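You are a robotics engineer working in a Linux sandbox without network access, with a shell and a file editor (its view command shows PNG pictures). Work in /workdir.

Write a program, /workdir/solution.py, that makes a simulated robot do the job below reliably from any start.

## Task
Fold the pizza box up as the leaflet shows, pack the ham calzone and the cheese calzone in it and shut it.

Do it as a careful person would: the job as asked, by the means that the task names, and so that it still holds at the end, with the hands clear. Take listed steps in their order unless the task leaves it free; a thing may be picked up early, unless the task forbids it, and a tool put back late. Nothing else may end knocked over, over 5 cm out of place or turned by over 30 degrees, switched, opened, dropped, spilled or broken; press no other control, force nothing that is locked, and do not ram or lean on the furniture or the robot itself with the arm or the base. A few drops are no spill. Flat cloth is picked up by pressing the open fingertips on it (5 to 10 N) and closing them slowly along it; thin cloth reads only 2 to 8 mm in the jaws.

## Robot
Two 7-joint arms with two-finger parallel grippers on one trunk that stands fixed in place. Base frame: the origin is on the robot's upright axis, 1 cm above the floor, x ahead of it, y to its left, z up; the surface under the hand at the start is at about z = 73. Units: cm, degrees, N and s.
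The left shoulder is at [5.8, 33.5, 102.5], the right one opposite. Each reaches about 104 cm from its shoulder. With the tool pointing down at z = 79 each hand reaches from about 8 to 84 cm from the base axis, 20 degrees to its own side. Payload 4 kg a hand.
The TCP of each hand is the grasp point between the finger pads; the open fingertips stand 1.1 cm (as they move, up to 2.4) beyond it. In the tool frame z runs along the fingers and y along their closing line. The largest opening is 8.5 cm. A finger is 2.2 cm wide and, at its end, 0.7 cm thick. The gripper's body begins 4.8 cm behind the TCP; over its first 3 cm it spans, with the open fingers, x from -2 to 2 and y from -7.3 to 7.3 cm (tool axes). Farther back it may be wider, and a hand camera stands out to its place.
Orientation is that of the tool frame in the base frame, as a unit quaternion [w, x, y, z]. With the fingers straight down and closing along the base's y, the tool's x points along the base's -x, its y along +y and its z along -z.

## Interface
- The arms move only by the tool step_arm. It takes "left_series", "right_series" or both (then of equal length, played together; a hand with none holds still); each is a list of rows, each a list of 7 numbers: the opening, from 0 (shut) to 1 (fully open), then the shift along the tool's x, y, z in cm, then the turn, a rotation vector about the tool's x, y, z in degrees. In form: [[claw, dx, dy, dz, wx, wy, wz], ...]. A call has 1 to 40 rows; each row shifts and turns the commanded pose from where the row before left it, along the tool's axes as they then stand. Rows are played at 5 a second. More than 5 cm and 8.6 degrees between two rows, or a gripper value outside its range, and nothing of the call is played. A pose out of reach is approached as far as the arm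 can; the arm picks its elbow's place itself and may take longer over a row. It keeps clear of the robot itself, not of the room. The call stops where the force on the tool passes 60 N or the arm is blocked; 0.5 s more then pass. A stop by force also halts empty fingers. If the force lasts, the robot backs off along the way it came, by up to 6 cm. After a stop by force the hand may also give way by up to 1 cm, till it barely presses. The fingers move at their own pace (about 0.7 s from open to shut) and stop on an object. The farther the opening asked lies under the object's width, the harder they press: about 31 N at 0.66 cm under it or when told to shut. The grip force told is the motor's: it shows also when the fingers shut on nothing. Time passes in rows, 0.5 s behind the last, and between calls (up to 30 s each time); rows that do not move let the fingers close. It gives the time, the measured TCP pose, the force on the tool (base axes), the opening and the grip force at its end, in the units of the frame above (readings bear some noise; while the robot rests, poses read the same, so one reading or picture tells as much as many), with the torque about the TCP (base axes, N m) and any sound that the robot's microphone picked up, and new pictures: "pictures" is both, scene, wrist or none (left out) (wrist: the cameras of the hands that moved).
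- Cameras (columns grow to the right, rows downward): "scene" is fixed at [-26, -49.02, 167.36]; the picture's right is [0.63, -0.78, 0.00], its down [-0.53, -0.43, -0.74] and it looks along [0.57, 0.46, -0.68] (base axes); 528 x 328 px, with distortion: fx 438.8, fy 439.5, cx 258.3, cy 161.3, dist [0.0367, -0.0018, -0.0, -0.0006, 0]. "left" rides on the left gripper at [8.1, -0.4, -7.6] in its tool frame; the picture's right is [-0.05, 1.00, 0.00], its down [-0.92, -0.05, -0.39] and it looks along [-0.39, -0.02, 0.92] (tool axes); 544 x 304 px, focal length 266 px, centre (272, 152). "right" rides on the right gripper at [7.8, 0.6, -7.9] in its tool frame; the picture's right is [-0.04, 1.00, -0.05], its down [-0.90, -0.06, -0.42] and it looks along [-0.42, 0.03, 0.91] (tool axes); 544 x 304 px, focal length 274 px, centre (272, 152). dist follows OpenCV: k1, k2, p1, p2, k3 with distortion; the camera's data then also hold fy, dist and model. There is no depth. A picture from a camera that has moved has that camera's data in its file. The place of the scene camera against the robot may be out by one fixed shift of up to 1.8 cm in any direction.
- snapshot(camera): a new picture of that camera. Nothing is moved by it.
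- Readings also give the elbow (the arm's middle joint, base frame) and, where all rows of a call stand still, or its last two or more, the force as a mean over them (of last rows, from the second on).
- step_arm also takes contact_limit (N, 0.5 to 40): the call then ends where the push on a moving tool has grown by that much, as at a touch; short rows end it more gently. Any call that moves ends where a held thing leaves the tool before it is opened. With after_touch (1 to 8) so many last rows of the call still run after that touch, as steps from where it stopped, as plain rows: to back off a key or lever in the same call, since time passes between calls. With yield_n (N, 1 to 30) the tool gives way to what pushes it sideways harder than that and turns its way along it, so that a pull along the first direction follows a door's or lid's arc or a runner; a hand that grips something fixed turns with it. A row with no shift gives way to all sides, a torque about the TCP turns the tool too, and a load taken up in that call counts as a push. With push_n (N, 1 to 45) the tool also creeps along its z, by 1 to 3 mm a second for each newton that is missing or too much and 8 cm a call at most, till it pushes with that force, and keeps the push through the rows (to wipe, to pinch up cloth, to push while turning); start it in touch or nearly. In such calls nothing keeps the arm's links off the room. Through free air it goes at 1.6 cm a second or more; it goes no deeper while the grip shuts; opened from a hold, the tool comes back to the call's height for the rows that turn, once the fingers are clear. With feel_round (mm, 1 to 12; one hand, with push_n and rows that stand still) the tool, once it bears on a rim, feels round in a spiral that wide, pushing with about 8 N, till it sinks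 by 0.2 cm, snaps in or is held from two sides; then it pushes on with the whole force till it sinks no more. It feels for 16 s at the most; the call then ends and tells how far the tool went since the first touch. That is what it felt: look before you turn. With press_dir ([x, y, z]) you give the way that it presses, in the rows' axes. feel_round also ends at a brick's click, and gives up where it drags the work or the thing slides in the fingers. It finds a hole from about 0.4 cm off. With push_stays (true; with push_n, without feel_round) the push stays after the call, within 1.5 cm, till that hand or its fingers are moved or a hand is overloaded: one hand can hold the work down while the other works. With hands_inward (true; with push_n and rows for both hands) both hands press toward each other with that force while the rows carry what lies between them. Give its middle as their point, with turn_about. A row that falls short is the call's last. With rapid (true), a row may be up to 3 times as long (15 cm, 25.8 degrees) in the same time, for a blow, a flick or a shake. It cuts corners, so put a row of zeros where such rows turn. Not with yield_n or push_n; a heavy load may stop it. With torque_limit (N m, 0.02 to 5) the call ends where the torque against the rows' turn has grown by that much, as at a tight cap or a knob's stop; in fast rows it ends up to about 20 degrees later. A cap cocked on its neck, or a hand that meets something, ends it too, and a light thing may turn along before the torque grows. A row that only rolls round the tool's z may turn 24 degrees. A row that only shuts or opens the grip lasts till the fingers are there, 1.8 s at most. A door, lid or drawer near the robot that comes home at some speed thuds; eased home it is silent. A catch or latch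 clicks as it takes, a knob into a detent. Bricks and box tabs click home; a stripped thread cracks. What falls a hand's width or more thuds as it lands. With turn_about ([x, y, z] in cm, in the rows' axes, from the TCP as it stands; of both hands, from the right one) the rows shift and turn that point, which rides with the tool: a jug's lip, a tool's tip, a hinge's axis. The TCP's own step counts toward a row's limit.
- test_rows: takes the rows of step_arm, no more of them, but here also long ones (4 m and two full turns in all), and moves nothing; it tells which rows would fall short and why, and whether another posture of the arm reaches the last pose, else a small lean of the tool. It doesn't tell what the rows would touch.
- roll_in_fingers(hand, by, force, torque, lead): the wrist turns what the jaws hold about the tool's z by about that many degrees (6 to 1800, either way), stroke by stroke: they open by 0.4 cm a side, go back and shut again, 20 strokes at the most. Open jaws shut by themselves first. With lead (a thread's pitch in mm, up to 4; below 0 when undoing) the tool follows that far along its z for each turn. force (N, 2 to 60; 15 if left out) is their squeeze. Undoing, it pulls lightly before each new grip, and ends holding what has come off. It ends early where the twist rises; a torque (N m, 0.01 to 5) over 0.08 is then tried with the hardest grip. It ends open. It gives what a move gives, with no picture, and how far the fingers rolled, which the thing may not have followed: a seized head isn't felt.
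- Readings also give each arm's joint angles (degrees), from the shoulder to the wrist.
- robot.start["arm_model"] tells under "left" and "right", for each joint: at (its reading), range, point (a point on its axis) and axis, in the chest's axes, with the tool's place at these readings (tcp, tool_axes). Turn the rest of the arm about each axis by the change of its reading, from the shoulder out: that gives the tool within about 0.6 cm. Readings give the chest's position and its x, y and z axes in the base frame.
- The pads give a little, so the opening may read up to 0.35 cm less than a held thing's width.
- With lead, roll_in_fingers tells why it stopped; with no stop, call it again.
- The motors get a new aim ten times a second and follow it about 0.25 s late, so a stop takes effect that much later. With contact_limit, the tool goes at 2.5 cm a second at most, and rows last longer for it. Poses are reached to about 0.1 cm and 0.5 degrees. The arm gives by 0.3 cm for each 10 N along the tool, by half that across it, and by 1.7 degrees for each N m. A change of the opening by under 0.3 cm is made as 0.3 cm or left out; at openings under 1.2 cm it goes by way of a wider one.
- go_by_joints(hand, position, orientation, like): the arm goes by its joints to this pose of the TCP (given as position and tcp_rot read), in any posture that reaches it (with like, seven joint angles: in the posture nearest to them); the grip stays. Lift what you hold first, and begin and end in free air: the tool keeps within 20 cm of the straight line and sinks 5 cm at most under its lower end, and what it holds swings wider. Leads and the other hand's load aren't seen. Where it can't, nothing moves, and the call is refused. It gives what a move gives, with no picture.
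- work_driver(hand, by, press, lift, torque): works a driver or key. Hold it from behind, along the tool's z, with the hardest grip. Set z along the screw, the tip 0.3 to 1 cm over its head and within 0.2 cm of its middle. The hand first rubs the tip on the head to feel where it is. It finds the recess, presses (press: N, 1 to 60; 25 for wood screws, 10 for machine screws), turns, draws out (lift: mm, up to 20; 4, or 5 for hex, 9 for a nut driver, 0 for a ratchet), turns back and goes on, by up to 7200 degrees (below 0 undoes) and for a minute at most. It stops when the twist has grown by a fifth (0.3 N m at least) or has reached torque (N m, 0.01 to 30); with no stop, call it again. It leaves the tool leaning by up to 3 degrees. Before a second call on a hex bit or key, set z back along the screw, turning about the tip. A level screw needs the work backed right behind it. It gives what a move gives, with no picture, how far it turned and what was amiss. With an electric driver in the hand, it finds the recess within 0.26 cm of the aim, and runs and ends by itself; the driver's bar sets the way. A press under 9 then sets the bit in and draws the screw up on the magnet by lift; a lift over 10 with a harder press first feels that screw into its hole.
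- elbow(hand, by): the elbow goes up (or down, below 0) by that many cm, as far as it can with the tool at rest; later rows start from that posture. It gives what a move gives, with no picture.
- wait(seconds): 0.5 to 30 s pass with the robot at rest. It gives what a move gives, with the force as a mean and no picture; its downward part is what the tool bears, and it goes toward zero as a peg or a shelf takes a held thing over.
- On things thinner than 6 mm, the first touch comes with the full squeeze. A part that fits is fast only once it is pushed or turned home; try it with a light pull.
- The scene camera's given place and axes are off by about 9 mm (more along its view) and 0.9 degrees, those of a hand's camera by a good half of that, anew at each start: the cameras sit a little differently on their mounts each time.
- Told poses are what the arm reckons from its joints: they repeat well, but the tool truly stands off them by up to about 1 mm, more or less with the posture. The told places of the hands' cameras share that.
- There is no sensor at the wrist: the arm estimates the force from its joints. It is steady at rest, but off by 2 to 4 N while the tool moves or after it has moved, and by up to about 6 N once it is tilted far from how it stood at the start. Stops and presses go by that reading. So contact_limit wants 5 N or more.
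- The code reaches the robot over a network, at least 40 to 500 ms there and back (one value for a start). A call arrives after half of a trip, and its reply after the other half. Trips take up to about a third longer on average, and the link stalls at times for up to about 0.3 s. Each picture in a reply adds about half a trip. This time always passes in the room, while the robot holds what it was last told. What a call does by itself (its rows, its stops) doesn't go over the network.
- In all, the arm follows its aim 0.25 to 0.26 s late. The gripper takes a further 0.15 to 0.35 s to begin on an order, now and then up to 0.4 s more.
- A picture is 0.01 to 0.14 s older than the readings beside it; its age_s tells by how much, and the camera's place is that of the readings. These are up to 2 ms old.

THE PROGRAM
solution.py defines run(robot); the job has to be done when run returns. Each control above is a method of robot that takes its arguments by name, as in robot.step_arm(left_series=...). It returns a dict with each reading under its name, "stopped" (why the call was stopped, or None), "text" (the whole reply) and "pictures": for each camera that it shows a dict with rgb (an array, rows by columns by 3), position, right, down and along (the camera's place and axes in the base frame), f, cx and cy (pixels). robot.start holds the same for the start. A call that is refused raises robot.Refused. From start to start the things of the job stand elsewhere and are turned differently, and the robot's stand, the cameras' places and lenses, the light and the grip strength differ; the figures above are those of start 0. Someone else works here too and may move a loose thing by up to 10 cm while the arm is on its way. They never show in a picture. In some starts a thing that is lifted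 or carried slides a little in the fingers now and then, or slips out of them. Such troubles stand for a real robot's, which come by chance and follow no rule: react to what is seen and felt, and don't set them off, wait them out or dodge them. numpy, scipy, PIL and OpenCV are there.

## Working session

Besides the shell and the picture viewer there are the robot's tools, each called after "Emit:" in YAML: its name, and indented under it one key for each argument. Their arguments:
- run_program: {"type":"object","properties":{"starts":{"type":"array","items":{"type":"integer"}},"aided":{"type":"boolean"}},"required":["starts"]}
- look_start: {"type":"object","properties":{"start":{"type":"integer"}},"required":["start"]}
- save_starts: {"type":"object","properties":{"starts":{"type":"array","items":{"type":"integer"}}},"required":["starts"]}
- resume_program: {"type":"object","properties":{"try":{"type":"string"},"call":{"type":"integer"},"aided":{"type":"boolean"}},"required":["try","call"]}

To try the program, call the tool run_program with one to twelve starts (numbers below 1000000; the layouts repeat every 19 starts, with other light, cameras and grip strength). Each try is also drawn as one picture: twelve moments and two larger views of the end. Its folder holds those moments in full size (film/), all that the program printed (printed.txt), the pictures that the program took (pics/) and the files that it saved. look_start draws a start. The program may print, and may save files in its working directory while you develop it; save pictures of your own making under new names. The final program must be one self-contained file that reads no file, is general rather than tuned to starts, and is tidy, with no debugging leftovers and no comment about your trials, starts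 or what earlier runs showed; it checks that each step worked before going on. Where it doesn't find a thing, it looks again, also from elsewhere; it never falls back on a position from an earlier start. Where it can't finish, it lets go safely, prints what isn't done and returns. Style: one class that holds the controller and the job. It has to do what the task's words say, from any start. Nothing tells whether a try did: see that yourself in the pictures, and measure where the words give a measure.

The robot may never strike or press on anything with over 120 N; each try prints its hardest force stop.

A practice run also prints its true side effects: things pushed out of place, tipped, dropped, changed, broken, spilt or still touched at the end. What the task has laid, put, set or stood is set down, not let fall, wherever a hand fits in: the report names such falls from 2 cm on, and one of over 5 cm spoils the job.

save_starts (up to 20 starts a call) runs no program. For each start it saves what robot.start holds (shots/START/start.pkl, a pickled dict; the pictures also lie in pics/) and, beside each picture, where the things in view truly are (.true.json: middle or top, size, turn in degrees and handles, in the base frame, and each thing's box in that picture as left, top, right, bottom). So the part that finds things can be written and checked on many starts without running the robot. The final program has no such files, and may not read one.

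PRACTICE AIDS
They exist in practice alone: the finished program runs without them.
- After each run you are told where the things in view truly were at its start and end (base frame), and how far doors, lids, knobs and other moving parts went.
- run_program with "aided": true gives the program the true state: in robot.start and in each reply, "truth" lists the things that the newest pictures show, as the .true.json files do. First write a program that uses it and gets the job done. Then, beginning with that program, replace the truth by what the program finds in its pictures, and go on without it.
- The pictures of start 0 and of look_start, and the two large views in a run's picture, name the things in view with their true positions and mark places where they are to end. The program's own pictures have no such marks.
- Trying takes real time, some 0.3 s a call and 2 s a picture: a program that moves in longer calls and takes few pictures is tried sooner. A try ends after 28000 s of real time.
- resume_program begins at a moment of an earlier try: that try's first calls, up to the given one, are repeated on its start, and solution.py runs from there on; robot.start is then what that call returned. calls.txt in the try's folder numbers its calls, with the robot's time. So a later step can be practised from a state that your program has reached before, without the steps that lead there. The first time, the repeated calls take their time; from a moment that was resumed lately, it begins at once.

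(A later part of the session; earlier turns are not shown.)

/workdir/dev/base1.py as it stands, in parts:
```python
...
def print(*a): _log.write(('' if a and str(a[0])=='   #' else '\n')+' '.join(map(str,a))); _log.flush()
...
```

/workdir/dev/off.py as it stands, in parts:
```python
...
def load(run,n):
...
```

Emit:
run_program:
  starts: [57,58,59,60,61,71]
  aided: true

```text
start 57: the program ran to its end; ended at 1073 s after 396 calls; force stops 0; side effects: none; picture: runs/079_start57/film.png
truly, at the start (base frame, cm): pizza box middle [42.9, 13.3, 73.2], turned -129.0 degrees; ham calzone middle [43.5, -13.1, 75.2], turned 135.0 degrees; pizza box inside top [43.0, 13.2, 73.3], turned -129.0 degrees; cheese calzone middle [32.9, -13.6, 75.2], turned 67.0 degrees; casserole middle [74.5, -41.7, 98.5], turned -94.0 degrees; casserole lid middle [74.5, -41.7, 106.0], turned -94.0 degrees; pizza box left side middle [49.1, 20.9, 73.2], turned to 0.0 degrees (shut 90.0, open 0.0); pizza box left back ear middle [56.6, 14.7, 73.2], turned to 0.0 degrees (shut 90.0, open 0.0); pizza box back wall middle [50.5, 7.1, 73.2], turned to -0.0 degrees (shut 90.0, open 0.0); pizza box left front ear middle [41.3, 27.3, 73.2], turned to -0.0 degrees (shut 90.0, open 0.0); pizza box front wall middle [35.2, 19.5, 73.2], turned to -0.0 degrees (shut 90.0, open 0.0); pizza box left lid wing middle [63.5, 7.9, 73.2], turned to 0.0 degrees (shut 90.0, open 0.0); pizza box wall top middle [33.3, 21.1, 73.2], turned to 0.0 degrees (shut 90.0, open 0.0); pizza box lid middle [57.7, 1.2, 73.2], turned to 0.0 degrees (shut 90.0, open 0.0); baking board middle [38.5, -12.9, 73.5], turned -96.0 degrees; pizza box right lid wing middle [52.3, -5.8, 73.2],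 turned to 0.0 degrees (shut 90.0, open 0.0)
truly, at the end (base frame, cm): pizza box middle [42.7, 14.9, 73.2], turned 62.0 degrees; pizza box inside top [42.6, 15.0, 73.3], turned 62.0 degrees; cheese calzone middle [41.0, 12.3, 74.6], turned 153.0 degrees; pizza box wall top middle [49.2, 11.4, 77.5], turned to 81.3 degrees (shut 90.0, open 0.0); pizza box lid middle [42.1, 15.2, 77.5], turned to 92.8 degrees (shut 90.0, open 0.0); pizza box lid flap middle [48.5, 11.8, 75.8], turned to 86.6 degrees (shut 90.0, open 0.0); pizza box inner wall middle [48.9, 11.6, 75.5], turned to 97.7 degrees (shut 90.0, open 0.0); pizza box front wall middle [49.5, 11.3, 75.3], turned to 89.4 degrees (shut 90.0, open 0.0); pizza box left lid wing middle [39.0, 8.7, 75.9], turned to 87.7 degrees (shut 90.0, open 0.0); pizza box left side middle [39.2, 8.1, 75.3], turned to 89.8 degrees (shut 90.0, open 0.0); pizza box back wall middle [35.9, 18.5, 75.3], turned to 87.0 degrees (shut 90.0, open 0.0); pizza box right lid wing middle [45.7, 21.5, 75.9], turned to 87.7 degrees (shut 90.0, open 0.0); pizza box right side middle [46.3, 21.6, 75.3], turned to 90.5 degrees (shut 90.0, open 0.0); pizza box left back ear middle [33.8, 13.7, 75.3], turned to 89.3 degrees (shut 90.0, open 0.0); baking board middle [38.5, -12.9, 73.5], turned -96.0 degrees; box leaflet middle [83.1, 4.0, 86.3], turned -99.0 degrees
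truly, parts that move: pizza box left side turns from 90 (shut) to 0 (open) degrees: 0 at the start, 0 to 160.8 on the way, 89.8 at the end; pizza box left back ear turns from 90 (shut) to 0 (open) degrees: 0 at the start, -78.6 to 154 on the way, 89.3 at the end; pizza box back wall turns from 90 (shut) to 0 (open) degrees: -0 at the start, -0.1 to 90.6 on the way, 87 at the end; pizza box left front ear turns from 90 (shut) to 0 (open) degrees: -0 at the start, -78.6 to 154.2 on the way, 89.5 at the end; pizza box front wall turns from 90 (shut) to 0 (open) degrees: -0 at the start, -0 to 91.1 on the way, 89.4 at the end; pizza box left lid wing turns from 90 (shut) to 0 (open) degrees: 0 at the start, 0 to 160.1 on the way, 87.7 at the end; pizza box wall top turns from 90 (shut) to 0 (open) degrees: 0 at the start, -0.5 to 98 on the way, 81.3 at the end; pizza box lid turns from 90 (shut) to 0 (open) degrees: 0 at the start, -0.6 to 92.8 on the way, 92.8 at the end

start 58: the program ran to its end; ended at 9 s after 3 calls; force stops 0; side effects: none; picture: runs/079_start58/film.png
truly, at the start (base frame, cm): pizza box middle [63.3, 31.0, 73.4], turned -72.0 degrees; ham calzone middle [56.0, 1.9, 75.5], turned -35.0 degrees; pizza box inside top [63.4, 31.1, 73.5], turned -72.0 degrees; cheese calzone middle [64.3, 7.3, 75.5], turned 64.0 degrees; pizza box left front ear middle [50.7, 37.3, 73.4], turned to -0.0 degrees (shut 90.0, open 0.0); pizza box left side middle [60.3, 40.4, 73.4], turned to 0.0 degrees (shut 90.0, open 0.0); pizza box front wall middle [53.9, 28.0, 73.4], turned to -0.0 degrees (shut 90.0, open 0.0); pizza box wall top middle [51.5, 27.3, 73.4], turned to 0.0 degrees (shut 90.0, open 0.0); pizza box inner wall middle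 [49.2, 26.6, 73.4], turned to 0.0 degrees (shut 90.0, open 0.0); pizza box left back ear middle [69.6, 43.3, 73.4], turned to 0.0 degrees (shut 90.0, open 0.0); pizza box right front ear middle [56.7, 18.6, 73.4], turned to -0.0 degrees (shut 90.0, open 0.0); pizza box back wall middle [72.6, 34.0, 73.4], turned to -0.0 degrees (shut 90.0, open 0.0); pizza box right side middle [66.2, 21.6, 73.4], turned to 0.0 degrees (shut 90.0, open 0.0); pizza box right back ear middle [75.5, 24.6, 73.4], turned to 0.0 degrees (shut 90.0, open 0.0); pizza box left lid wing middle [79.1, 45.3, 73.4], turned to 0.0 degrees (shut 90.0, open 0.0); pizza box lid middle [81.5, 36.8, 73.4], turned to 0.0 degrees (shut 90.0, open 0.0)
truly, at the end (base frame, cm): pizza box middle [63.3, 31.0, 73.4], turned -72.0 degrees; ham calzone middle [56.0, 1.9, 75.5], turned -35.0 degrees; pizza box inside top [63.4, 31.1, 73.5], turned -72.0 degrees; cheese calzone middle [64.3, 7.3, 75.5], turned 64.0 degrees; pizza box left front ear middle [50.7, 37.3, 73.4], turned to -0.0 degrees (shut 90.0, open 0.0); pizza box left side middle [60.3, 40.4, 73.4], turned to 0.0 degrees (shut 90.0, open 0.0); pizza box front wall middle [53.9, 28.0, 73.4], turned to -0.0 degrees (shut 90.0, open 0.0); pizza box wall top middle [51.5, 27.3, 73.4], turned to 0.0 degrees (shut 90.0, open 0.0); pizza box inner wall middle [49.2, 26.6, 73.4], turned to 0.0 degrees (shut 90.0, open 0.0); pizza box left back ear middle [69.6, 43.3, 73.4], turned to 0.0 degrees (shut 90.0, open 0.0); pizza box right front ear middle [56.7, 18.6, 73.4], turned to -0.0 degrees (shut 90.0, open 0.0); pizza box back wall middle [72.6, 34.0, 73.4], turned to -0.0 degrees (shut 90.0, open 0.0); pizza box right side middle [66.2, 21.6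, 73.4], turned to 0.0 degrees (shut 90.0, open 0.0); pizza box right back ear middle [75.5, 24.6, 73.4], turned to 0.0 degrees (shut 90.0, open 0.0); pizza box left lid wing middle [79.1, 45.3, 73.4], turned to 0.0 degrees (shut 90.0, open 0.0); pizza box lid middle [81.5, 36.8, 73.4], turned to 0.0 degrees (shut 90.0, open 0.0)
truly, parts that move: pizza box left front ear turns from 90 (shut) to 0 (open) degrees: -0 at the start, -0 to -0 on the way, -0 at the end; pizza box left side turns from 90 (shut) to 0 (open) degrees: 0 at the start, 0 to 0 on the way, 0 at the end; pizza box front wall turns from 90 (shut) to 0 (open) degrees: -0 at the start, -0 to -0 on the way, -0 at the end; pizza box wall top turns from 90 (shut) to 0 (open) degrees: 0 at the start, 0 to 0 on the way, 0 at the end; pizza box inner wall turns from 90 (shut) to 0 (open) degrees: 0 at the start, 0 to 0 on the way, 0 at the end; pizza box left back ear turns from 90 (shut) to 0 (open) degrees: 0 at the start, 0 to 0 on the way, 0 at the end; pizza box right front ear turns from 90 (shut) to 0 (open) degrees: -0 at the start, -0 to -0 on the way, -0 at the end; pizza box back wall turns from 90 (shut) to 0 (open) degrees: -0 at the start, -0 to -0 on the way, -0 at the end

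start 59: the program ran to its end; ended at 627 s after 228 calls; force stops 0; side effects: pizza box inner is still touched; picture: runs/079_start59/film.png
truly, at the start (base frame, cm): pizza box middle [58.3, 17.5, 74.7], turned -109.0 degrees; ham calzone middle [48.3, -8.0, 76.8], turned -142.0 degrees; pizza box inside top [58.4, 17.5, 74.8], turned -109.0 degrees; cheese calzone middle [58.7, -5.4, 76.8], turned -125.0 degrees; baking board middle [54.5, -6.0, 75.0], turned 84.0 degrees; pizza box front wall middle [49.0, 20.7, 74.7], turned to -0.0 degrees (shut 90.0, open 0.0); pizza box wall top middle [46.6, 21.5, 74.7], turned to -0.0 degrees (shut 90.0, open 0.0); pizza box right side middle [55.1, 8.3, 74.7], turned to 0.0 degrees (shut 90.0, open 0.0); pizza box inner wall middle [44.3, 22.3, 74.7], turned to -0.0 degrees (shut 90.0, open 0.0); pizza box right back ear middle [64.3, 5.1, 74.7], turned to 0.0 degrees (shut 90.0, open 0.0); pizza box left front ear middle [52.0, 30.1, 74.7], turned to -0.0 degrees (shut 90.0, open 0.0); pizza box right front ear middle [45.6, 11.5, 74.7], turned to -0.0 degrees (shut 90.0, open 0.0); pizza box left side middle [61.5, 26.8, 74.7], turned to 0.0 degrees (shut 90.0, open 0.0); pizza box right lid wing middle [73.8, 2.9, 74.7], turned to 0.0 degrees (shut 90.0, open 0.0); pizza box back wall middle [67.6, 14.4, 74.7], turned to -0.0 degrees (shut 90.0, open 0.0); pizza box left back ear middle [70.7, 23.6, 74.7], turned to 0.0 degrees (shut 90.0, open 0.0)
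truly, at the end (base frame, cm): pizza box middle [40.4, -0.6, 77.5], turned -91.0 degrees; ham calzone middle [48.3, -8.1, 76.8], turned -142.0 degrees; pizza box inside top [40.6, -0.6, 77.7], turned -91.0 degrees; cheese calzone middle [55.6, -10.4, 76.8], turned -105.0 degrees; pizza box inner wall middle [29.8, 0.5, 83.6], turned to 15.4 degrees (shut 90.0, open 0.0); pizza box wall top middle [29.6, 0.1, 81.2], turned to 35.2 degrees (shut 90.0, open 0.0); pizza box right front ear middle [32.9, -5.1, 80.8], turned to 84.4 degrees (shut 90.0, open 0.0); pizza box front wall middle [31.2, -0.2, 79.3], turned to 42.4 degrees (shut 90.0, open 0.0); pizza box left front ear middle [32.9, 4.9, 79.2], turned to 83.5 degrees (shut 90.0, open 0.0); pizza box right side middle [40.4, -7.9, 80.9], turned to 88.2 degrees (shut 90.0, open 0.0); pizza box left side middle [40.6, 7.4, 78.4], turned to 87.4 degrees (shut 90.0, open 0.0); pizza box right back ear middle [48.1, -5.6, 80.2], turned to 80.9 degrees (shut 90.0, open 0.0); pizza box left back ear middle [48.1, 4.9, 78.6], turned to 84.1 degrees (shut 90.0, open 0.0); pizza box back wall middle [50.2, -0.8, 77.1], turned to -0.3 degrees (shut 90.0, open 0.0); baking board middle [54.5, -6.0, 75.0], turned 84.0 degrees; pizza box lid middle [59.5, -0.9, 76.7], turned to -0.2 degrees (shut 90.0, open 0.0)
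truly, parts that move: pizza box front wall turns from 90 (shut) to 0 (open) degrees: -0 at the start, -0 to 92.9 on the way, 42.4 at the end; pizza box wall top turns from 90 (shut) to 0 (open) degrees: -0 at the start, -0 to 92.5 on the way, 35.2 at the end; pizza box right side turns from 90 (shut) to 0 (open) degrees: 0 at the start, 0 to 160.4 on the way, 88.2 at the end; pizza box inner wall turns from 90 (shut) to 0 (open) degrees: -0 at the start, -2.6 to 41.7 on the way, 15.4 at the end; pizza box right back ear turns from 90 (shut) to 0 (open) degrees: 0 at the start, -77.3 to 148.9 on the way, 80.9 at the end; pizza box left front ear turns from 90 (shut) to 0 (open) degrees: -0 at the start, -77.1 to 153.7 on the way, 83.5 at the end; pizza box right front ear turns from 90 (shut) to 0 (open) degrees: -0 at the start, -76.1 to 151.4 on the way, 84.4 at the end; pizza box left side turns from 90 (shut) to 0 (open) degrees: 0 at the start, 0 to 160.4 on the way, 87.4 at the end

start 60: the program ran to its end; ended at 1041 s after 391 calls; force stops 0; side effects: none; picture: runs/079_start60/film.png
truly, at the start (base frame, cm): pizza box middle [55.8, 29.1, 73.8], turned -25.0 degrees; ham calzone middle [76.3, 6.2, 75.9], turned -60.0 degrees; pizza box inside top [55.8, 29.2, 74.0], turned -25.0 degrees; cheese calzone middle [83.7, 8.6, 75.9], turned -70.0 degrees; pizza box left back ear middle [50.9, 42.0, 73.8], turned to 0.0 degrees (shut 90.0, open 0.0); pizza box back wall middle [59.9, 38.0, 73.8], turned to -0.0 degrees (shut 90.0, open 0.0); pizza box left side middle [46.8, 33.2, 73.8], turned to 0.0 degrees (shut 90.0, open 0.0); pizza box left lid wing middle [55.8, 50.4, 73.8], turned to 0.0 degrees (shut 90.0, open 0.0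); pizza box lid middle [63.7, 46.5, 73.8], turned to 0.0 degrees (shut 90.0, open 0.0); pizza box right back ear middle [68.7, 33.9, 73.8], turned to 0.0 degrees (shut 90.0, open 0.0); pizza box left front ear middle [42.7, 24.0, 73.8], turned to -0.0 degrees (shut 90.0, open 0.0); pizza box right side middle [64.7, 25.0, 73.8], turned to 0.0 degrees (shut 90.0, open 0.0); pizza box right lid wing middle [71.9, 43.0, 73.8], turned to 0.0 degrees (shut 90.0, open 0.0); pizza box front wall middle [51.7, 20.1, 73.8], turned to -0.0 degrees (shut 90.0, open 0.0); pizza box lid flap middle [67.4, 54.5, 73.8], turned to 0.0 degrees (shut 90.0, open 0.0); pizza box wall top middle [50.6, 17.9, 73.8], turned to 0.0 degrees (shut 90.0, open 0.0)
truly, at the end (base frame, cm): pizza box middle [51.0, 20.0, 73.8], turned 4.0 degrees; ham calzone middle [48.0, 20.6, 75.3], turned -86.0 degrees; pizza box inside top [51.0, 20.2, 74.0], turned 4.0 degrees; cheese calzone middle [83.7, 8.6, 75.9], turned -70.0 degrees; baking board middle [81.5, 7.6, 74.2], turned -70.0 degrees; pizza box right side middle [58.6, 20.6, 76.0], turned to 90.2 degrees (shut 90.0, open 0.0); pizza box right lid wing middle [57.3, 32.2, 84.5], turned to 90.1 degrees (shut 90.0, open 0.0); pizza box wall top middle [51.5, 12.7, 78.1], turned to 94.0 degrees (shut 90.0, open 0.0); pizza box front wall middle [51.6, 12.4, 76.0], turned to 89.3 degrees (shut 90.0, open 0.0); pizza box right back ear middle [55.6, 27.9, 76.0], turned to 86.6 degrees (shut 90.0, open 0.0); pizza box lid flap middle [49.9, 34.5, 91.8], turned to 56.0 degrees (shut 90.0, open 0.0); pizza box lid middle [50.0, 33.1, 83.7], turned to 23.5 degrees (shut 90.0, open 0.0); box leaflet middle [103.9, 35.8, 87.0], turned -82.0 degrees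; pizza box back wall middle [50.3, 29.2, 75.4], turned to 46.6 degrees (shut 90.0, open 0.0); pizza box left side middle [43.4, 19.5, 76.0], turned to 89.9 degrees (shut 90.0, open 0.0); pizza box left lid wing middle [42.8, 31.1, 84.5], turned to 85.6 degrees (shut 90.0, open 0.0)
truly, parts that move: pizza box left back ear turns from 90 (shut) to 0 (open) degrees: 0 at the start, -61 to 158.1 on the way, 86.3 at the end; pizza box back wall turns from 90 (shut) to 0 (open) degrees: -0 at the start, -0.3 to 90.6 on the way, 46.6 at the end; pizza box left side turns from 90 (shut) to 0 (open) degrees: 0 at the start, 0 to 156 on the way, 89.9 at the end; pizza box left lid wing turns from 90 (shut) to 0 (open) degrees: 0 at the start, 0 to 155.6 on the way, 85.6 at the end; pizza box lid turns from 90 (shut) to 0 (open) degrees: 0 at the start, -19.8 to 49.5 on the way, 23.5 at the end; pizza box right back ear turns from 90 (shut) to 0 (open) degrees: 0 at the start, -76.1 to 158.3 on the way, 86.6 at the end; pizza box left front ear turns from 90 (shut) to 0 (open) degrees: -0 at the start, -61.1 to 152 on the way, 89.5 at the end; pizza box right side turns from 90 (shut) to 0 (open) degrees: 0 at the start, 0 to 160.1 on the way, 90.2 at the end

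start 61: the program ran to its end; ended at 542 s after 185 calls; force stops 0; side effects: pizza box flap is still touched; pizza box hangs over the edge; picture: runs/079_start61/film.png
truly, at the start (base frame, cm): pizza box middle [68.7, 12.4, 74.7], turned 25.0 degrees; ham calzone middle [62.6, -11.3, 76.9], turned 115.0 degrees; pizza box inside top [68.7, 12.6, 74.9], turned 25.0 degrees; cheese calzone middle [70.9, -16.0, 76.9], turned 75.0 degrees; baking board middle [67.6, -14.4, 75.1], turned 79.0 degrees; pizza box left back ear middle [55.7, 17.2, 74.7], turned to 0.0 degrees (shut 90.0, open 0.0); pizza box left lid wing middle [52.6, 26.3, 74.7], turned to 0.0 degrees (shut 90.0, open 0.0); pizza box left side middle [59.8, 8.3, 74.7], turned to 0.0 degrees (shut 90.0, open 0.0); pizza box left front ear middle [64.0, -0.8, 74.7], turned to -0.0 degrees (shut 90.0, open 0.0); pizza box back wall middle [64.6, 21.3, 74.7], turned to -0.0 degrees (shut 90.0, open 0.0); pizza box lid middle [60.7, 29.8, 74.7], turned to -0.0 degrees (shut 90.0, open 0.0); pizza box lid flap middle [57.0, 37.8, 74.7], turned to 0.0 degrees (shut 90.0, open 0.0); pizza box inner wall middle [74.9, -1.0, 74.7], turned to 0.0 degrees (shut 90.0, open 0.0); pizza box wall top middle [73.9, 1.2, 74.7], turned to -0.0 degrees (shut 90.0, open 0.0); pizza box front wall middle [72.8, 3.5, 74.7], turned to -0.0 degrees (shut 90.0, open 0.0); pizza box right lid wing middle [68.6, 33.7, 74.7], turned to 0.0 degrees (shut 90.0, open 0.0)
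truly, at the end (base frame, cm): pizza box middle [43.1, -10.7, 74.4], turned 97.0 degrees; ham calzone middle [62.6, -11.3, 76.9], turned 115.0 degrees; pizza box inside top [42.9, -10.7, 74.5], turned 97.0 degrees; pizza box inner wall middle [52.2, -9.4, 81.0], turned to 17.8 degrees (shut 90.0, open 0.0); pizza box right front ear middle [49.7, -4.5, 77.2], turned to 86.2 degrees (shut 90.0, open 0.0); pizza box front wall middle [51.9, -9.5, 76.6], turned to 52.1 degrees (shut 90.0, open 0.0); pizza box left front ear middle [51.2, -14.9, 77.3], turned to 82.2 degrees (shut 90.0, open 0.0); pizza box right side middle [41.9, -2.8, 76.4], turned to 82.0 degrees (shut 90.0, open 0.0); pizza box left side middle [44.0, -18.5, 76.7], turned to 83.6 degrees (shut 90.0, open 0.0); pizza box right back ear middle [34.7, -6.2, 76.4], turned to 83.2 degrees (shut 90.0, open 0.0); pizza box left back ear middle [36.0, -17.2, 76.5], turned to 79.3 degrees (shut 90.0, open 0.0); pizza box back wall middle [33.3, -12.0, 74.0], turned to 1.7 degrees (shut 90.0, open 0.0); baking board middle [67.6, -14.4, 75.1], turned 79.0 degrees; pizza box lid middle [24.1, -13.2, 74.1], turned to 2.5 degrees (shut 90.0, open 0.0); pizza box right lid wing middle [22.7, -4.5, 74.0], turned to 0.0 degrees (shut 90.0, open 0.0); pizza box left lid wing middle [25.0, -22.0, 74.2], turned to -0.0 degrees (shut 90.0, open 0.0)
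truly, parts that move: pizza box left back ear turns from 90 (shut) to 0 (open) degrees: 0 at the start, -77.8 to 146.8 on the way, 79.3 at the end; pizza box left lid wing turns from 90 (shut) to 0 (open) degrees: 0 at the start, 0 to 0 on the way, -0 at the end; pizza box left side turns from 90 (shut) to 0 (open) degrees: 0 at the start, 0 to 160.6 on the way, 83.6 at the end; pizza box left front ear turns from 90 (shut) to 0 (open) degrees: -0 at the start, -77.8 to 146.3 on the way, 82.2 at the end; pizza box back wall turns from 90 (shut) to 0 (open) degrees: -0 at the start, -0 to 1.7 on the way, 1.7 at the end; pizza box lid turns from 90 (shut) to 0 (open) degrees: -0 at the start, -0.1 to 2.5 on the way, 2.5 at the end; pizza box lid flap turns from 90 (shut) to 0 (open) degrees: 0 at the start, 0 to 0 on the way, 0 at the end; pizza box inner wall turns from 90 (shut) to 0 (open) degrees: 0 at the start, -0.6 to 36.6 on the way, 17.8 at the end

start 71: the program ran to its end; ended at 1291 s after 470 calls; force stops 0; side effects: none; picture: runs/079_start71/film.png
truly, at the start (base frame, cm): pizza box middle [52.1, 37.0, 74.9], turned -87.0 degrees; ham calzone middle [56.0, 7.6, 77.0], turned 169.0 degrees; pizza box inside top [52.3, 37.0, 75.0], turned -87.0 degrees; cheese calzone middle [59.8, 17.0, 77.0], turned 32.0 degrees; pizza box left side middle [51.7, 46.8, 74.9], turned to 0.0 degrees (shut 90.0, open 0.0); pizza box left back ear middle [61.4, 47.2, 74.9], turned to 0.0 degrees (shut 90.0, open 0.0); pizza box left front ear middle [41.7, 46.4, 74.9], turned to -0.0 degrees (shut 90.0, open 0.0); baking board middle [56.7, 12.9, 75.3], turned 156.0 degrees; pizza box back wall middle [61.9, 37.4, 74.9], turned to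 -0.0 degrees (shut 90.0, open 0.0); pizza box front wall middle [42.3, 36.6, 74.9], turned to -0.0 degrees (shut 90.0, open 0.0); pizza box left lid wing middle [71.1, 46.7, 74.9], turned to 0.0 degrees (shut 90.0, open 0.0); pizza box wall top middle [39.8, 36.5, 74.9], turned to -0.0 degrees (shut 90.0, open 0.0); pizza box inner wall middle [37.4, 36.4, 74.9], turned to -0.0 degrees (shut 90.0, open 0.0); pizza box right front ear middle [42.5, 26.8, 74.9], turned to -0.0 degrees (shut 90.0, open 0.0); pizza box lid middle [71.2, 37.8, 74.9], turned to -0.0 degrees (shut 90.0, open 0.0); pizza box right side middle [52.6, 27.2, 74.9], turned to 0.0 degrees (shut 90.0, open 0.0)
truly, at the end (base frame, cm): pizza box inside top [56.6, 39.9, 75.0], turned 103.0 degrees; pizza box lid middle [56.0, 39.8, 79.3], turned to 92.3 degrees (shut 90.0, open 0.0); pizza box wall top middle [63.9, 41.7, 79.2], turned to 90.4 degrees (shut 90.0, open 0.0); pizza box lid flap middle [63.1, 41.5, 77.6], turned to 86.9 degrees (shut 90.0, open 0.0); pizza box right lid wing middle [54.7, 46.9, 77.6], turned to 88.1 degrees (shut 90.0, open 0.0); pizza box left lid wing middle [58.0, 32.8, 77.6], turned to 87.5 degrees (shut 90.0, open 0.0); pizza box back wall middle [49.2, 38.2, 77.0], turned to 87.0 degrees (shut 90.0, open 0.0); pizza box inner wall middle [63.5, 41.6, 77.0], turned to 88.7 degrees (shut 90.0, open 0.0); pizza box right side middle [55.0, 47.4, 77.0], turned to 89.7 degrees (shut 90.0, open 0.0); pizza box left side middle [58.5, 32.5, 77.0], turned to 90.0 degrees (shut 90.0, open 0.0); pizza box front wall middle [64.2, 41.7, 77.0], turned to 89.3 degrees (shut 90.0, open 0.0); baking board middle [56.7, 12.9, 75.3], turned 156.0 degrees
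truly, parts that move: pizza box left side turns from 90 (shut) to 0 (open) degrees: 0 at the start, 0 to 161.4 on the way, 90 at the end; pizza box left back ear turns from 90 (shut) to 0 (open) degrees: 0 at the start, -78.9 to 161.2 on the way, 89.3 at the end; pizza box left front ear turns from 90 (shut) to 0 (open) degrees: -0 at the start, -78.9 to 161.6 on the way, 89.5 at the end; pizza box back wall turns from 90 (shut) to 0 (open) degrees: -0 at the start, -0.4 to 90.6 on the way, 87 at the end; pizza box front wall turns from 90 (shut) to 0 (open) degrees: -0 at the start, -0 to 90.6 on the way, 89.3 at the end; pizza box left lid wing turns from 90 (shut) to 0 (open) degrees: 0 at the start, 0 to 158.5 on the way, 87.5 at the end; pizza box wall top turns from 90 (shut) to 0 (open) degrees: -0 at the start, -0.1 to 98 on the way, 90.4 at the end; pizza box inner wall turns from 90 (shut) to 0 (open) degrees: -0 at the start, -0.1 to 110.4 on the way, 88.7 at the end
```

```bash
cd /workdir; for r in 58 59 60 61; do echo == $r; cut -c1-190 runs/079_start$r/log.txt | tail -22; done; for r in 57 71; do echo == $r; grep "!!\|track\|stopped\|REFUS" runs/079_start$r/log.txt | cut -c1-170; done
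```

```text
== 58
!! 0 the blank cannot be found < survey survey
 File "solution.py", line 1361, in survey
    raise RuntimeError("the blank cannot be found")
RuntimeError: the blank cannot be found

During handling of the above exception, another exception occurred:

Traceback (most recent call last):
  File "solution.py", line 1634, in run
    try: main(robot)
  File "solution.py", line 1640, in main
    s.do_job(); log('DONE',s.robot.n,s.reading['t'],s.ferr(['back','lid','flap']))
  File "solution.py", line 1508, in do_job
    self.survey({})
  File "solution.py", line 1621, in survey
    super().survey(p); T=s.robot.T
  File "solution.py", line 1361, in survey
    raise RuntimeError("the blank cannot be found")
RuntimeError: the blank cannot be found

== 59
172 roll_inner_wall  r c2.0 lean 0 26
!! 199 the tabs do not click home < perform perform roll_inner_wall
  inspect 207 0.67 err[-0.  -0.8 -0.2] FW=62/53 IW=34/21
207 roll_inner_wall  r c2.1 lean 12 14
217 step t=595.9 r[ 1.8 -6.8  4.8] F[ 2 -4  7] w4.2 g2  # LS=89 RS=89 LFE=92 RFE=90 FW=44 WT=92 IW=27 {'stopped': 'stopped in row 18 (right hand): the force on the tool changed by as much as
!! 217 something is in the right hand's way < perform perform roll_inner_wall stroke
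  inspect 228 0.42 err[-35.7  -3.2  -2.7] FW=25/42 IW=35/15
Traceback (most recent call last):
  File "solution.py", line 1634, in run
    try: main(robot)
  File "solution.py", line 1640, in main
    s.do_job(); log('DONE',s.robot.n,s.reading['t'],s.ferr(['back','lid','flap']))
  File "solution.py", line 1510, in do_job
    self.fold(stage)
  File "solution.py", line 1487, in fold
    self.inspect(stage)
  File "solution.py", line 1616, in inspect
    try: return super().inspect(creases)
  File "solution.py", line 1099, in inspect
    raise RuntimeError("the box cannot be found")
RuntimeError: the box cannot be found

== 60
!! 371 the work is out of reach < draw_nearer take_places
  inspect 373 0.77 err[-0.2  0.1 -0.4] 
!! 375 the work is out of reach < draw_nearer take_places
  inspect 377 0.69 err[-0.1  0.  -0.3] 
!! 379 the work is out of reach < draw_nearer take_places
  inspect 381 0.72 err[-0.1  0.1 -0.4] 
!! 383 the work is out of reach < draw_nearer take_places
  inspect 385 0.71 err[-0.1  0.1 -0.3] 
!! 387 the work is out of reach < draw_nearer take_places
  inspect 389 0.74 err[-0.2  0.1 -0.4] 
!! 391 the work is out of reach < draw_nearer take_places
Traceback (most recent call last):
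  File "solution.py", line 1634, in run
    try: main(robot)
  File "solution.py", line 1640, in main
    s.do_job(); log('DONE',s.robot.n,s.reading['t'],s.ferr(['back','lid','flap']))
  File "solution.py", line 1511, in do_job
    self.pack()
  File "solution.py", line 1353, in pack
    raise RuntimeError(f"the calzones are not packed: {trouble}")
RuntimeError: the calzones are not packed: the work is out of reach

== 61
  inspect 151 0.97 err[ 0.1  0.1 -0.2] RS=84/68 FW=45/45
151 crease_top  r c2.8 lean 12 14
  inspect 171 0.95 err[ 0.1  0.1 -0.1] RS=84/68 WT=38/37
171 roll_inner_wall  r c3.1 lean 24 0
180 step t=531.6 r[-1.7 -6.   4.9] F[-3 -3  7] w3.52 g3  # RS=85 LFE=113 RFE=117 WT=58 IW=37 {'stopped': 'stopped in row 21 (right hand): the force on the tool changed by as much as was aske
!! 180 something is in the right hand's way < perform perform roll_inner_wall stroke
  inspect 185 0.90 err[ 34.2   4.  -53.1] FW=35/52 IW=0/18
ge)
  File "solution.py", line 1616, in inspect
    try: return super().inspect(creases)
  File "solution.py", line 1087, in inspect
    view = self.look(HANDS, self.to_base(target), distance, headings)
  File "solution.py", line 927, in look
    self.stand_aside(OTHER[plan.hand], np.vstack([plan.balls, plan.balls + target - plan.poses[0][0]]), 9)
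  File "solution.py", line 463, in stand_aside
    if self.try_travel(hand, spots[found.index[i]], found.swivels[i]):
  File "solution.py", line 431, in try_travel
    self.swing(hand, joints)
  File "solution.py", line 446, in swing
    raise RuntimeError(f"the {hand} arm was stopped on its way")
RuntimeError: the right arm was stopped on its way

== 57
  track 95 0.99 moved[-0.4 -0.1 -0. ] err[ 0.4 -0.3  0.1]
  track 100 0.78 moved[ 0.4 -0.4  0.4] err[0.4 0.2 0.3]
  track 116 0.88 moved[-0.7 -0.2  0.3] err[ 0.5 -0.3 -0.2]
  track 236 0.90 moved[-0.6  0.   0.4] err[-0.   0.6 -0.1]
== 71
  track 20 0.90 moved[-0.6  0.1 -0.4] err[-0.2 -0.4 -0.3]
33 step t=95.5 l[-6.  -0.   2.3] F[-3 -2  8]  # LS=144 LFE=-25 LBE=-24 {'stopped': 'stopped in row 28 (left hand): the force on the tool changed by as much as was asked; 
!! 37 the work is out of reach < perform perform take_places
  track 101 0.86 moved[-1.2 -0.2 -0.3] err[-0.1 -1.3 -0.4]
  track 333 1.02 moved[0.2 0.2 1.8] err[ 0.1 -0.2  1.9]
```

```bash
cd /workdir && f(){ awk -v a=$2 -v b=$3 '$1>=a && $1<=b && $2=="step"' runs/079_start$1/all.txt | sed 's/step t=[0-9.]* //' | cut -c1-135; }; echo 59; f 59 180 188; f 59 199 204;  f 59 215 223; echo 61; f 61 178 184; for r in 57 71; do echo $r; n=$(grep roll_inner runs/079_start$r/log.txt | head -1 | cut -d' ' -f1); grep roll_inner runs/079_start$r/log.txt; f $r $((n+6)) $((n+18)); done; grep -n "inspect\|raise_p" runs/079_start61/log.txt | head -8 | cut -c1-150;  grep "inspect 1[57]" runs/079_start59/log.txt
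```

```text
59
181 r[ 1.8 -4.6  5.4] F[-1 -2 10] w0.93 g0  # LFE=107 RFE=107 FW=93 WT=55 IW=21 
182 r[ 1.8 -6.4  1.9] F[-2  1 12] w4.72 g4  # RS=82 LFE=106 RFE=98 IW=26 piz[ 64.7  10.8  74.7 -98.    0. ] 
183 r[ 1.8 -6.6  1.6] F[-2  0 11] w4.65 g3  # LS=81 LFE=104 RFE=95 FW=88 WT=59 
184 r[ 1.7 -6.3  1.5] F[  3 -12  10] w5.33 g3  # LFE=110 RFE=113 FW=92 WT=56 IW=32 
185 r[ 1.7 -5.6  1.6] F[-2 -7 10] w6.25 g5  # RFE=106 WT=59 IW=26 
186 r[ 1.7 -5.5  1.2] F[  0 -11   6] w6.75 g4  # RFE=116 WT=53 IW=34 
187 r[ 1.6 -4.9  1.6] F[ 0 -7  8] w7.4 g7 pin[0.  0.2 0. ]  # RFE=98 FW=91 WT=56 IW=30 
188 r[ 1.7 -5.1  1. ] F[  4 -17   8] w7.25 g0  # LFE=112 RFE=117 FW=93 WT=52 IW=37 
199 r[ 1.7 -4.5  1.6] F[-1 -6 10] w7.53 g9  # LFE=108 RFE=95 FW=90 WT=54 IW=39 
200 r[ 1.4 -4.8  2.7] F[ 0 -7 12] w8.07 g0  # LFE=111 RFE=100 FW=92 
201 r[ 1.4 -4.8  9.2] F[-1  0  1] w8.4 g0  # LS=79 LFE=83 RFE=82 FW=53 WT=40 IW=20 
202 l[-2.2  3.5  1.5] F[1 0 1]  #  
203 r[ 1.4 -4.5  8. ] F[-1  0  1]  # RFE=85 FW=65 WT=47 IW=24 piz[ 66.4  10.8  74.7 -96.    0. ] 
204 l[-2.1  3.4  8. ] F[3 1 2]  #  
216 r[ 1.9 -4.4  5.1] F[ 0 -1  6] w0.4 g0  # LS=84 LFE=96 RFE=94 FW=88 WT=63 IW=32 
217 r[ 1.8 -6.8  4.8] F[ 2 -4  7] w4.2 g2  # LS=89 RS=89 LFE=92 RFE=90 FW=44 WT=92 IW=27 {'stopped': 'stopped in row 18 (right hand): t
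218 r[ 1.8 -6.8  7.7] F[-2  0  0] w2.6 g0  # LFE=86 RFE=86 FW=53 WT=50 IW=21 
219 l[-2.3  3.2  1.2] F[ 3 -1  0]  #  
220 r[ 1.8 -6.7  7.7] F[ 0 -3  4] w0.65 g23  # FW=59 IW=19 
221 l[-2.3  3.2  8. ] F[ 3 -1  0]  #  
61
179 r[-1.7 -4.7  5.5] F[ 0 -2  4] w1.04 g0  # RS=82 LFE=119 RFE=120 FW=93 WT=70 IW=9 
180 r[-1.7 -6.   4.9] F[-3 -3  7] w3.52 g3  # RS=85 LFE=113 RFE=117 WT=58 IW=37 {'stopped': 'stopped in row 21 (right hand): the force 
181 r[-1.6 -5.8  7.5] F[ 1 -1  0] w2.48 g0  # LS=86 RS=83 LFE=86 RFE=87 FW=68 WT=45 IW=21 {'stopped': 'stopped in row 2 (right hand): t
182 l[2.9 4.3 1. ] F[0 3 0]  #  
183 r[-1.5 -6.   7.8] F[ 1 -1  4] w0.6 g28  # FW=64 WT=46 IW=19 piz[64.  16.7 74.7 44.   0. ] 
184 l[2.9 4.3 8. ] F[-1  2  1]  # FW=63 
57
155 roll_inner_wall  l c2.5 lean 12 14
163 l[-1.9 -4.4  5.1] F[ 2 -3  3] w0.32 g0  # LS=85 RS=85 LFE=100 RFE=100 FW=91 WT=68 IW=16 
164 l[-1.9 -6.4  1.2] F[1 5 6] w2.75 g3  # LS=91 RS=91 LFE=92 RFE=92 WT=98 IW=56 
165 l[-1.9 -6.4  1.2] F[1 1 8] w2.12 g22  # LFE=90 RFE=90 FW=88 WT=90 IW=70 
166 l[-2.  -6.9  1.4] F[ 1 -3  9] w1.6 g21  # LFE=92 RFE=92 FW=91 WT=69 IW=105 
167 l[-1.9 -6.6  1.3] F[1 9 7] w1.4 g22  # LFE=90 RFE=90 WT=73 
168 l[-2.  -7.1  1.3] F[0 0 4] w1.21 g22  # WT=80 IW=101 {'heard': 'click, click'}
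169 l[-2.  -6.7  1.2] F[ 2 13  3] w1.44 g22  #  
170 l[-2.  -7.1  1.2] F[-2 -1  3] w1.24 g22  #  
171 l[-2.  -6.7  1.2] F[ 3 14  1] w1.44 g22  # IW=99 
172 l[-2.  -7.   1.2] F[0 2 1] w0.95 g22  #  
173 l[-2.  -7.1  1.1] F[1 0 0] w2.56 g0  # WT=81 
71
227 roll_inner_wall  r c4.5 lean 24 14
235 r[ 1.8 -4.6  5.3] F[0 3 4] w0.99 g1  # RS=87 LFE=90 RFE=97 FW=90 WT=79 IW=10 
236 r[ 1.8 -6.4  1.3] F[-1  4  3] w2.64 g2  # RS=91 RFE=92 WT=98 IW=56 
237 r[ 1.8 -6.6  1.3] F[1 1 4] w2.01 g23  # RFE=90 WT=83 IW=80 
238 r[ 1.8 -7.2  1.5] F[ 1 -2  2] w1.25 g23  # WT=70 IW=110 
239 r[ 1.8 -6.9  1.4] F[-2  3  3] w1.39 g23  # IW=105 
240 r[ 1.8 -7.3  1.4] F[-2  0  2] w1.25 g23  # WT=79 IW=101 {'heard': 'click, click'}
241 r[ 1.8 -7.   1.3] F[-3  5  1] w1.45 g23  #  
242 r[ 1.8 -7.3  1.3] F[-1  1  1] w1.25 g23  #  
243 r[ 1.8 -6.9  1.3] F[-3  4 -1] w1.45 g23  # IW=99 
244 r[ 1.8 -7.1  1.3] F[-2 -1  0] w0.96 g23  # WT=81 
245 r[ 1.8 -7.   1.3] F[-1  2 -1] w2.57 g0  #  
3:17 raise_panel side-1  r c4.3 lean 14 26
4:35 raise_panel side1  l c5.7 lean 28 26
5:  inspect 56 0.89 err[-0.  -0.  -0.3] LS=89/89 RS=83/82 RFE=-43/-12 RBE=-43/-12
7:  inspect 69 0.84 err[-0.1  0.  -0.3] RFE=-43/-12 RBE=-43/-12
12:  inspect 125 0.97 err[ 0.1  0.1 -0.2] RS=84/68 LFE=83/82 RFE=86/86 LBE=83/80 RBE=86/84
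13:125 raise_panel front  r c3.5 lean 28 14
14:  inspect 151 0.97 err[ 0.1  0.1 -0.2] RS=84/68 FW=45/45
16:  inspect 171 0.95 err[ 0.1  0.1 -0.1] RS=84/68 WT=38/37
  inspect 151 0.86 err[-0.1 -0.1 -0.4] FW=46/40 WT=0/9
  inspect 172 0.86 err[-0.1 -0.  -0.2] WT=38/40
```

```bash
cd /workdir && f(){ awk -v a=$2 -v b=$3 '$1>=a && $1<=b && ($2=="step" && /[LR]S=/ || $2 ~ /turn_ear|raise/)' runs/079_start$1/all.txt | sed 's/step t=[0-9.]* //' | cut -c1-120; }; echo 61; f 61 35 125; echo 59; f 59 50 125; for r in 57 60 71; do grep "RBE=8\|RBE=9" runs/079_start$r/log.txt | head -1;  done; python3 - <<'E'
import pickle,glob,re
for d in sorted(glob.glob('runs/07[029]*/')):
    m=re.findall(r'inspect (\d+) .*LFE=\d+/.*RBE',open(d+'log.txt').read())
    if m:
        T=pickle.load(open(d+f'state{m[-1]}.pkl','rb'))['T']; print(d[5:-1],T['left side']['now'],T['right side']['now'],end=' | ')
E
```

```text
61
35 raise_panel side1  l c5.7 lean 28 26
46 l[10.7 -0.6  3.9] F[14  0 11]  # RS=57 
47 l[13.7 -0.6  2.8] F[-1  0  1]  # RS=26 
49 l[10.6 -0.9  2.2] F[ 8 -2  3]  # RS=64 
50 l[ 5.8 -0.8  2.1] F[ 2  0 20]  # RS=148 RFE=-30 RBE=-30 
51 l[11.  -0.6  7.4] F[0 1 1]  # RS=82 RFE=-12 RBE=-12 
69 turn_ear -1 -1  r c1.6 lean 14 14
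78 r[-4.6 -5.3  1.2] F[2 0 0]  # LS=78 LFE=146 
81 turn_ear -1 1  r c2.0 lean 14 14
92 r[-4.6  5.3  1.2] F[2 1 1]  # LS=81 LBE=147 
93 r[-4.9  8.9  7. ] F[2 1 0]  # LS=79 LBE=80 
95 turn_ear 1 1  l c2.7 lean 0 14
106 l[5.1 5.1 1.2] F[-1  2  2]  # RS=78 RBE=154 
109 turn_ear 1 -1  l c4.0 lean 14 26
119 l[ 5.1 -5.1  1.2] F[-1  0  1]  # RS=76 RFE=158 
120 l[ 5.  -9.8  7. ] F[0 0 1]  # RS=68 RFE=86 
125 raise_panel front  r c3.5 lean 28 14
59
50 r[5.2 0.6 1.6] F[ 8 -5 18]  # RS=160 RFE=-76 RBE=-77 
51 r[10.9  0.7  7.3] F[-1  0  0]  # RS=89 RFE=-39 RBE=-40 
56 turn_ear -1 1  l c1.3 lean 0 14
67 l[-5.1  5.   1.3] F[2 2 1]  # LS=82 LBE=156 
70 turn_ear -1 -1  l c2.2 lean 0 26
83 turn_ear 1 -1  r c2.1 lean 14 14
93 r[ 4.6 -5.3  1.2] F[-1  0  1]  # RS=81 RFE=151 
96 turn_ear 1 1  r c2.8 lean 14 14
106 r[4.6 5.3 1.2] F[-1  0  3]  # RS=80 RBE=149 
120 l[-7.8  0.   1.2] F[1 2 1] w0.28 g20  # LS=90 piz[  58.7   18.    74.7 -108.     0. ] 
122 l[-7.8 -0.   1.3] F[1 0 2] w2.48 g0  # LS=88 
  inspect 108 0.88 err[-0.1  0.3 -0.3] LFE=81/83 RFE=82/83 LBE=86/83 RBE=86/86
  inspect 109 0.91 err[ 0.  -0.  -0.3] LFE=85/82 RFE=84/83 LBE=86/86 RBE=87/86
  inspect 167 0.92 err[-0.1  0.  -0.1] LFE=88/88 RFE=83/82 LBE=85/89 RBE=87/85
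070_start27 85.6 79.7 | 070_start31 84.5 84.1 | 070_start34 79.6 83.3 | 070_start35 85.7 82.3 | 070_start36 78.0 79.2 | 070_start37 83.2 81.3 | 070_start38 82.3 78.4 | 070_start41 79.1 76.7 | 070_start42 84.5 79.0 | 070_start44 84.5 82.0 | 070_start51 82.7 82.7 | 072_start27 86.8 84.4 | 072_start44 84.6 83.6 | 072_start52 77.9 79.6 | 079_start57 83.0 82.2 | 079_start59 83.5 78.3 | 079_start60 77.3 79.9 | 079_start61 78.7 67.5 | 079_start71 84.3 79.9 | 
```

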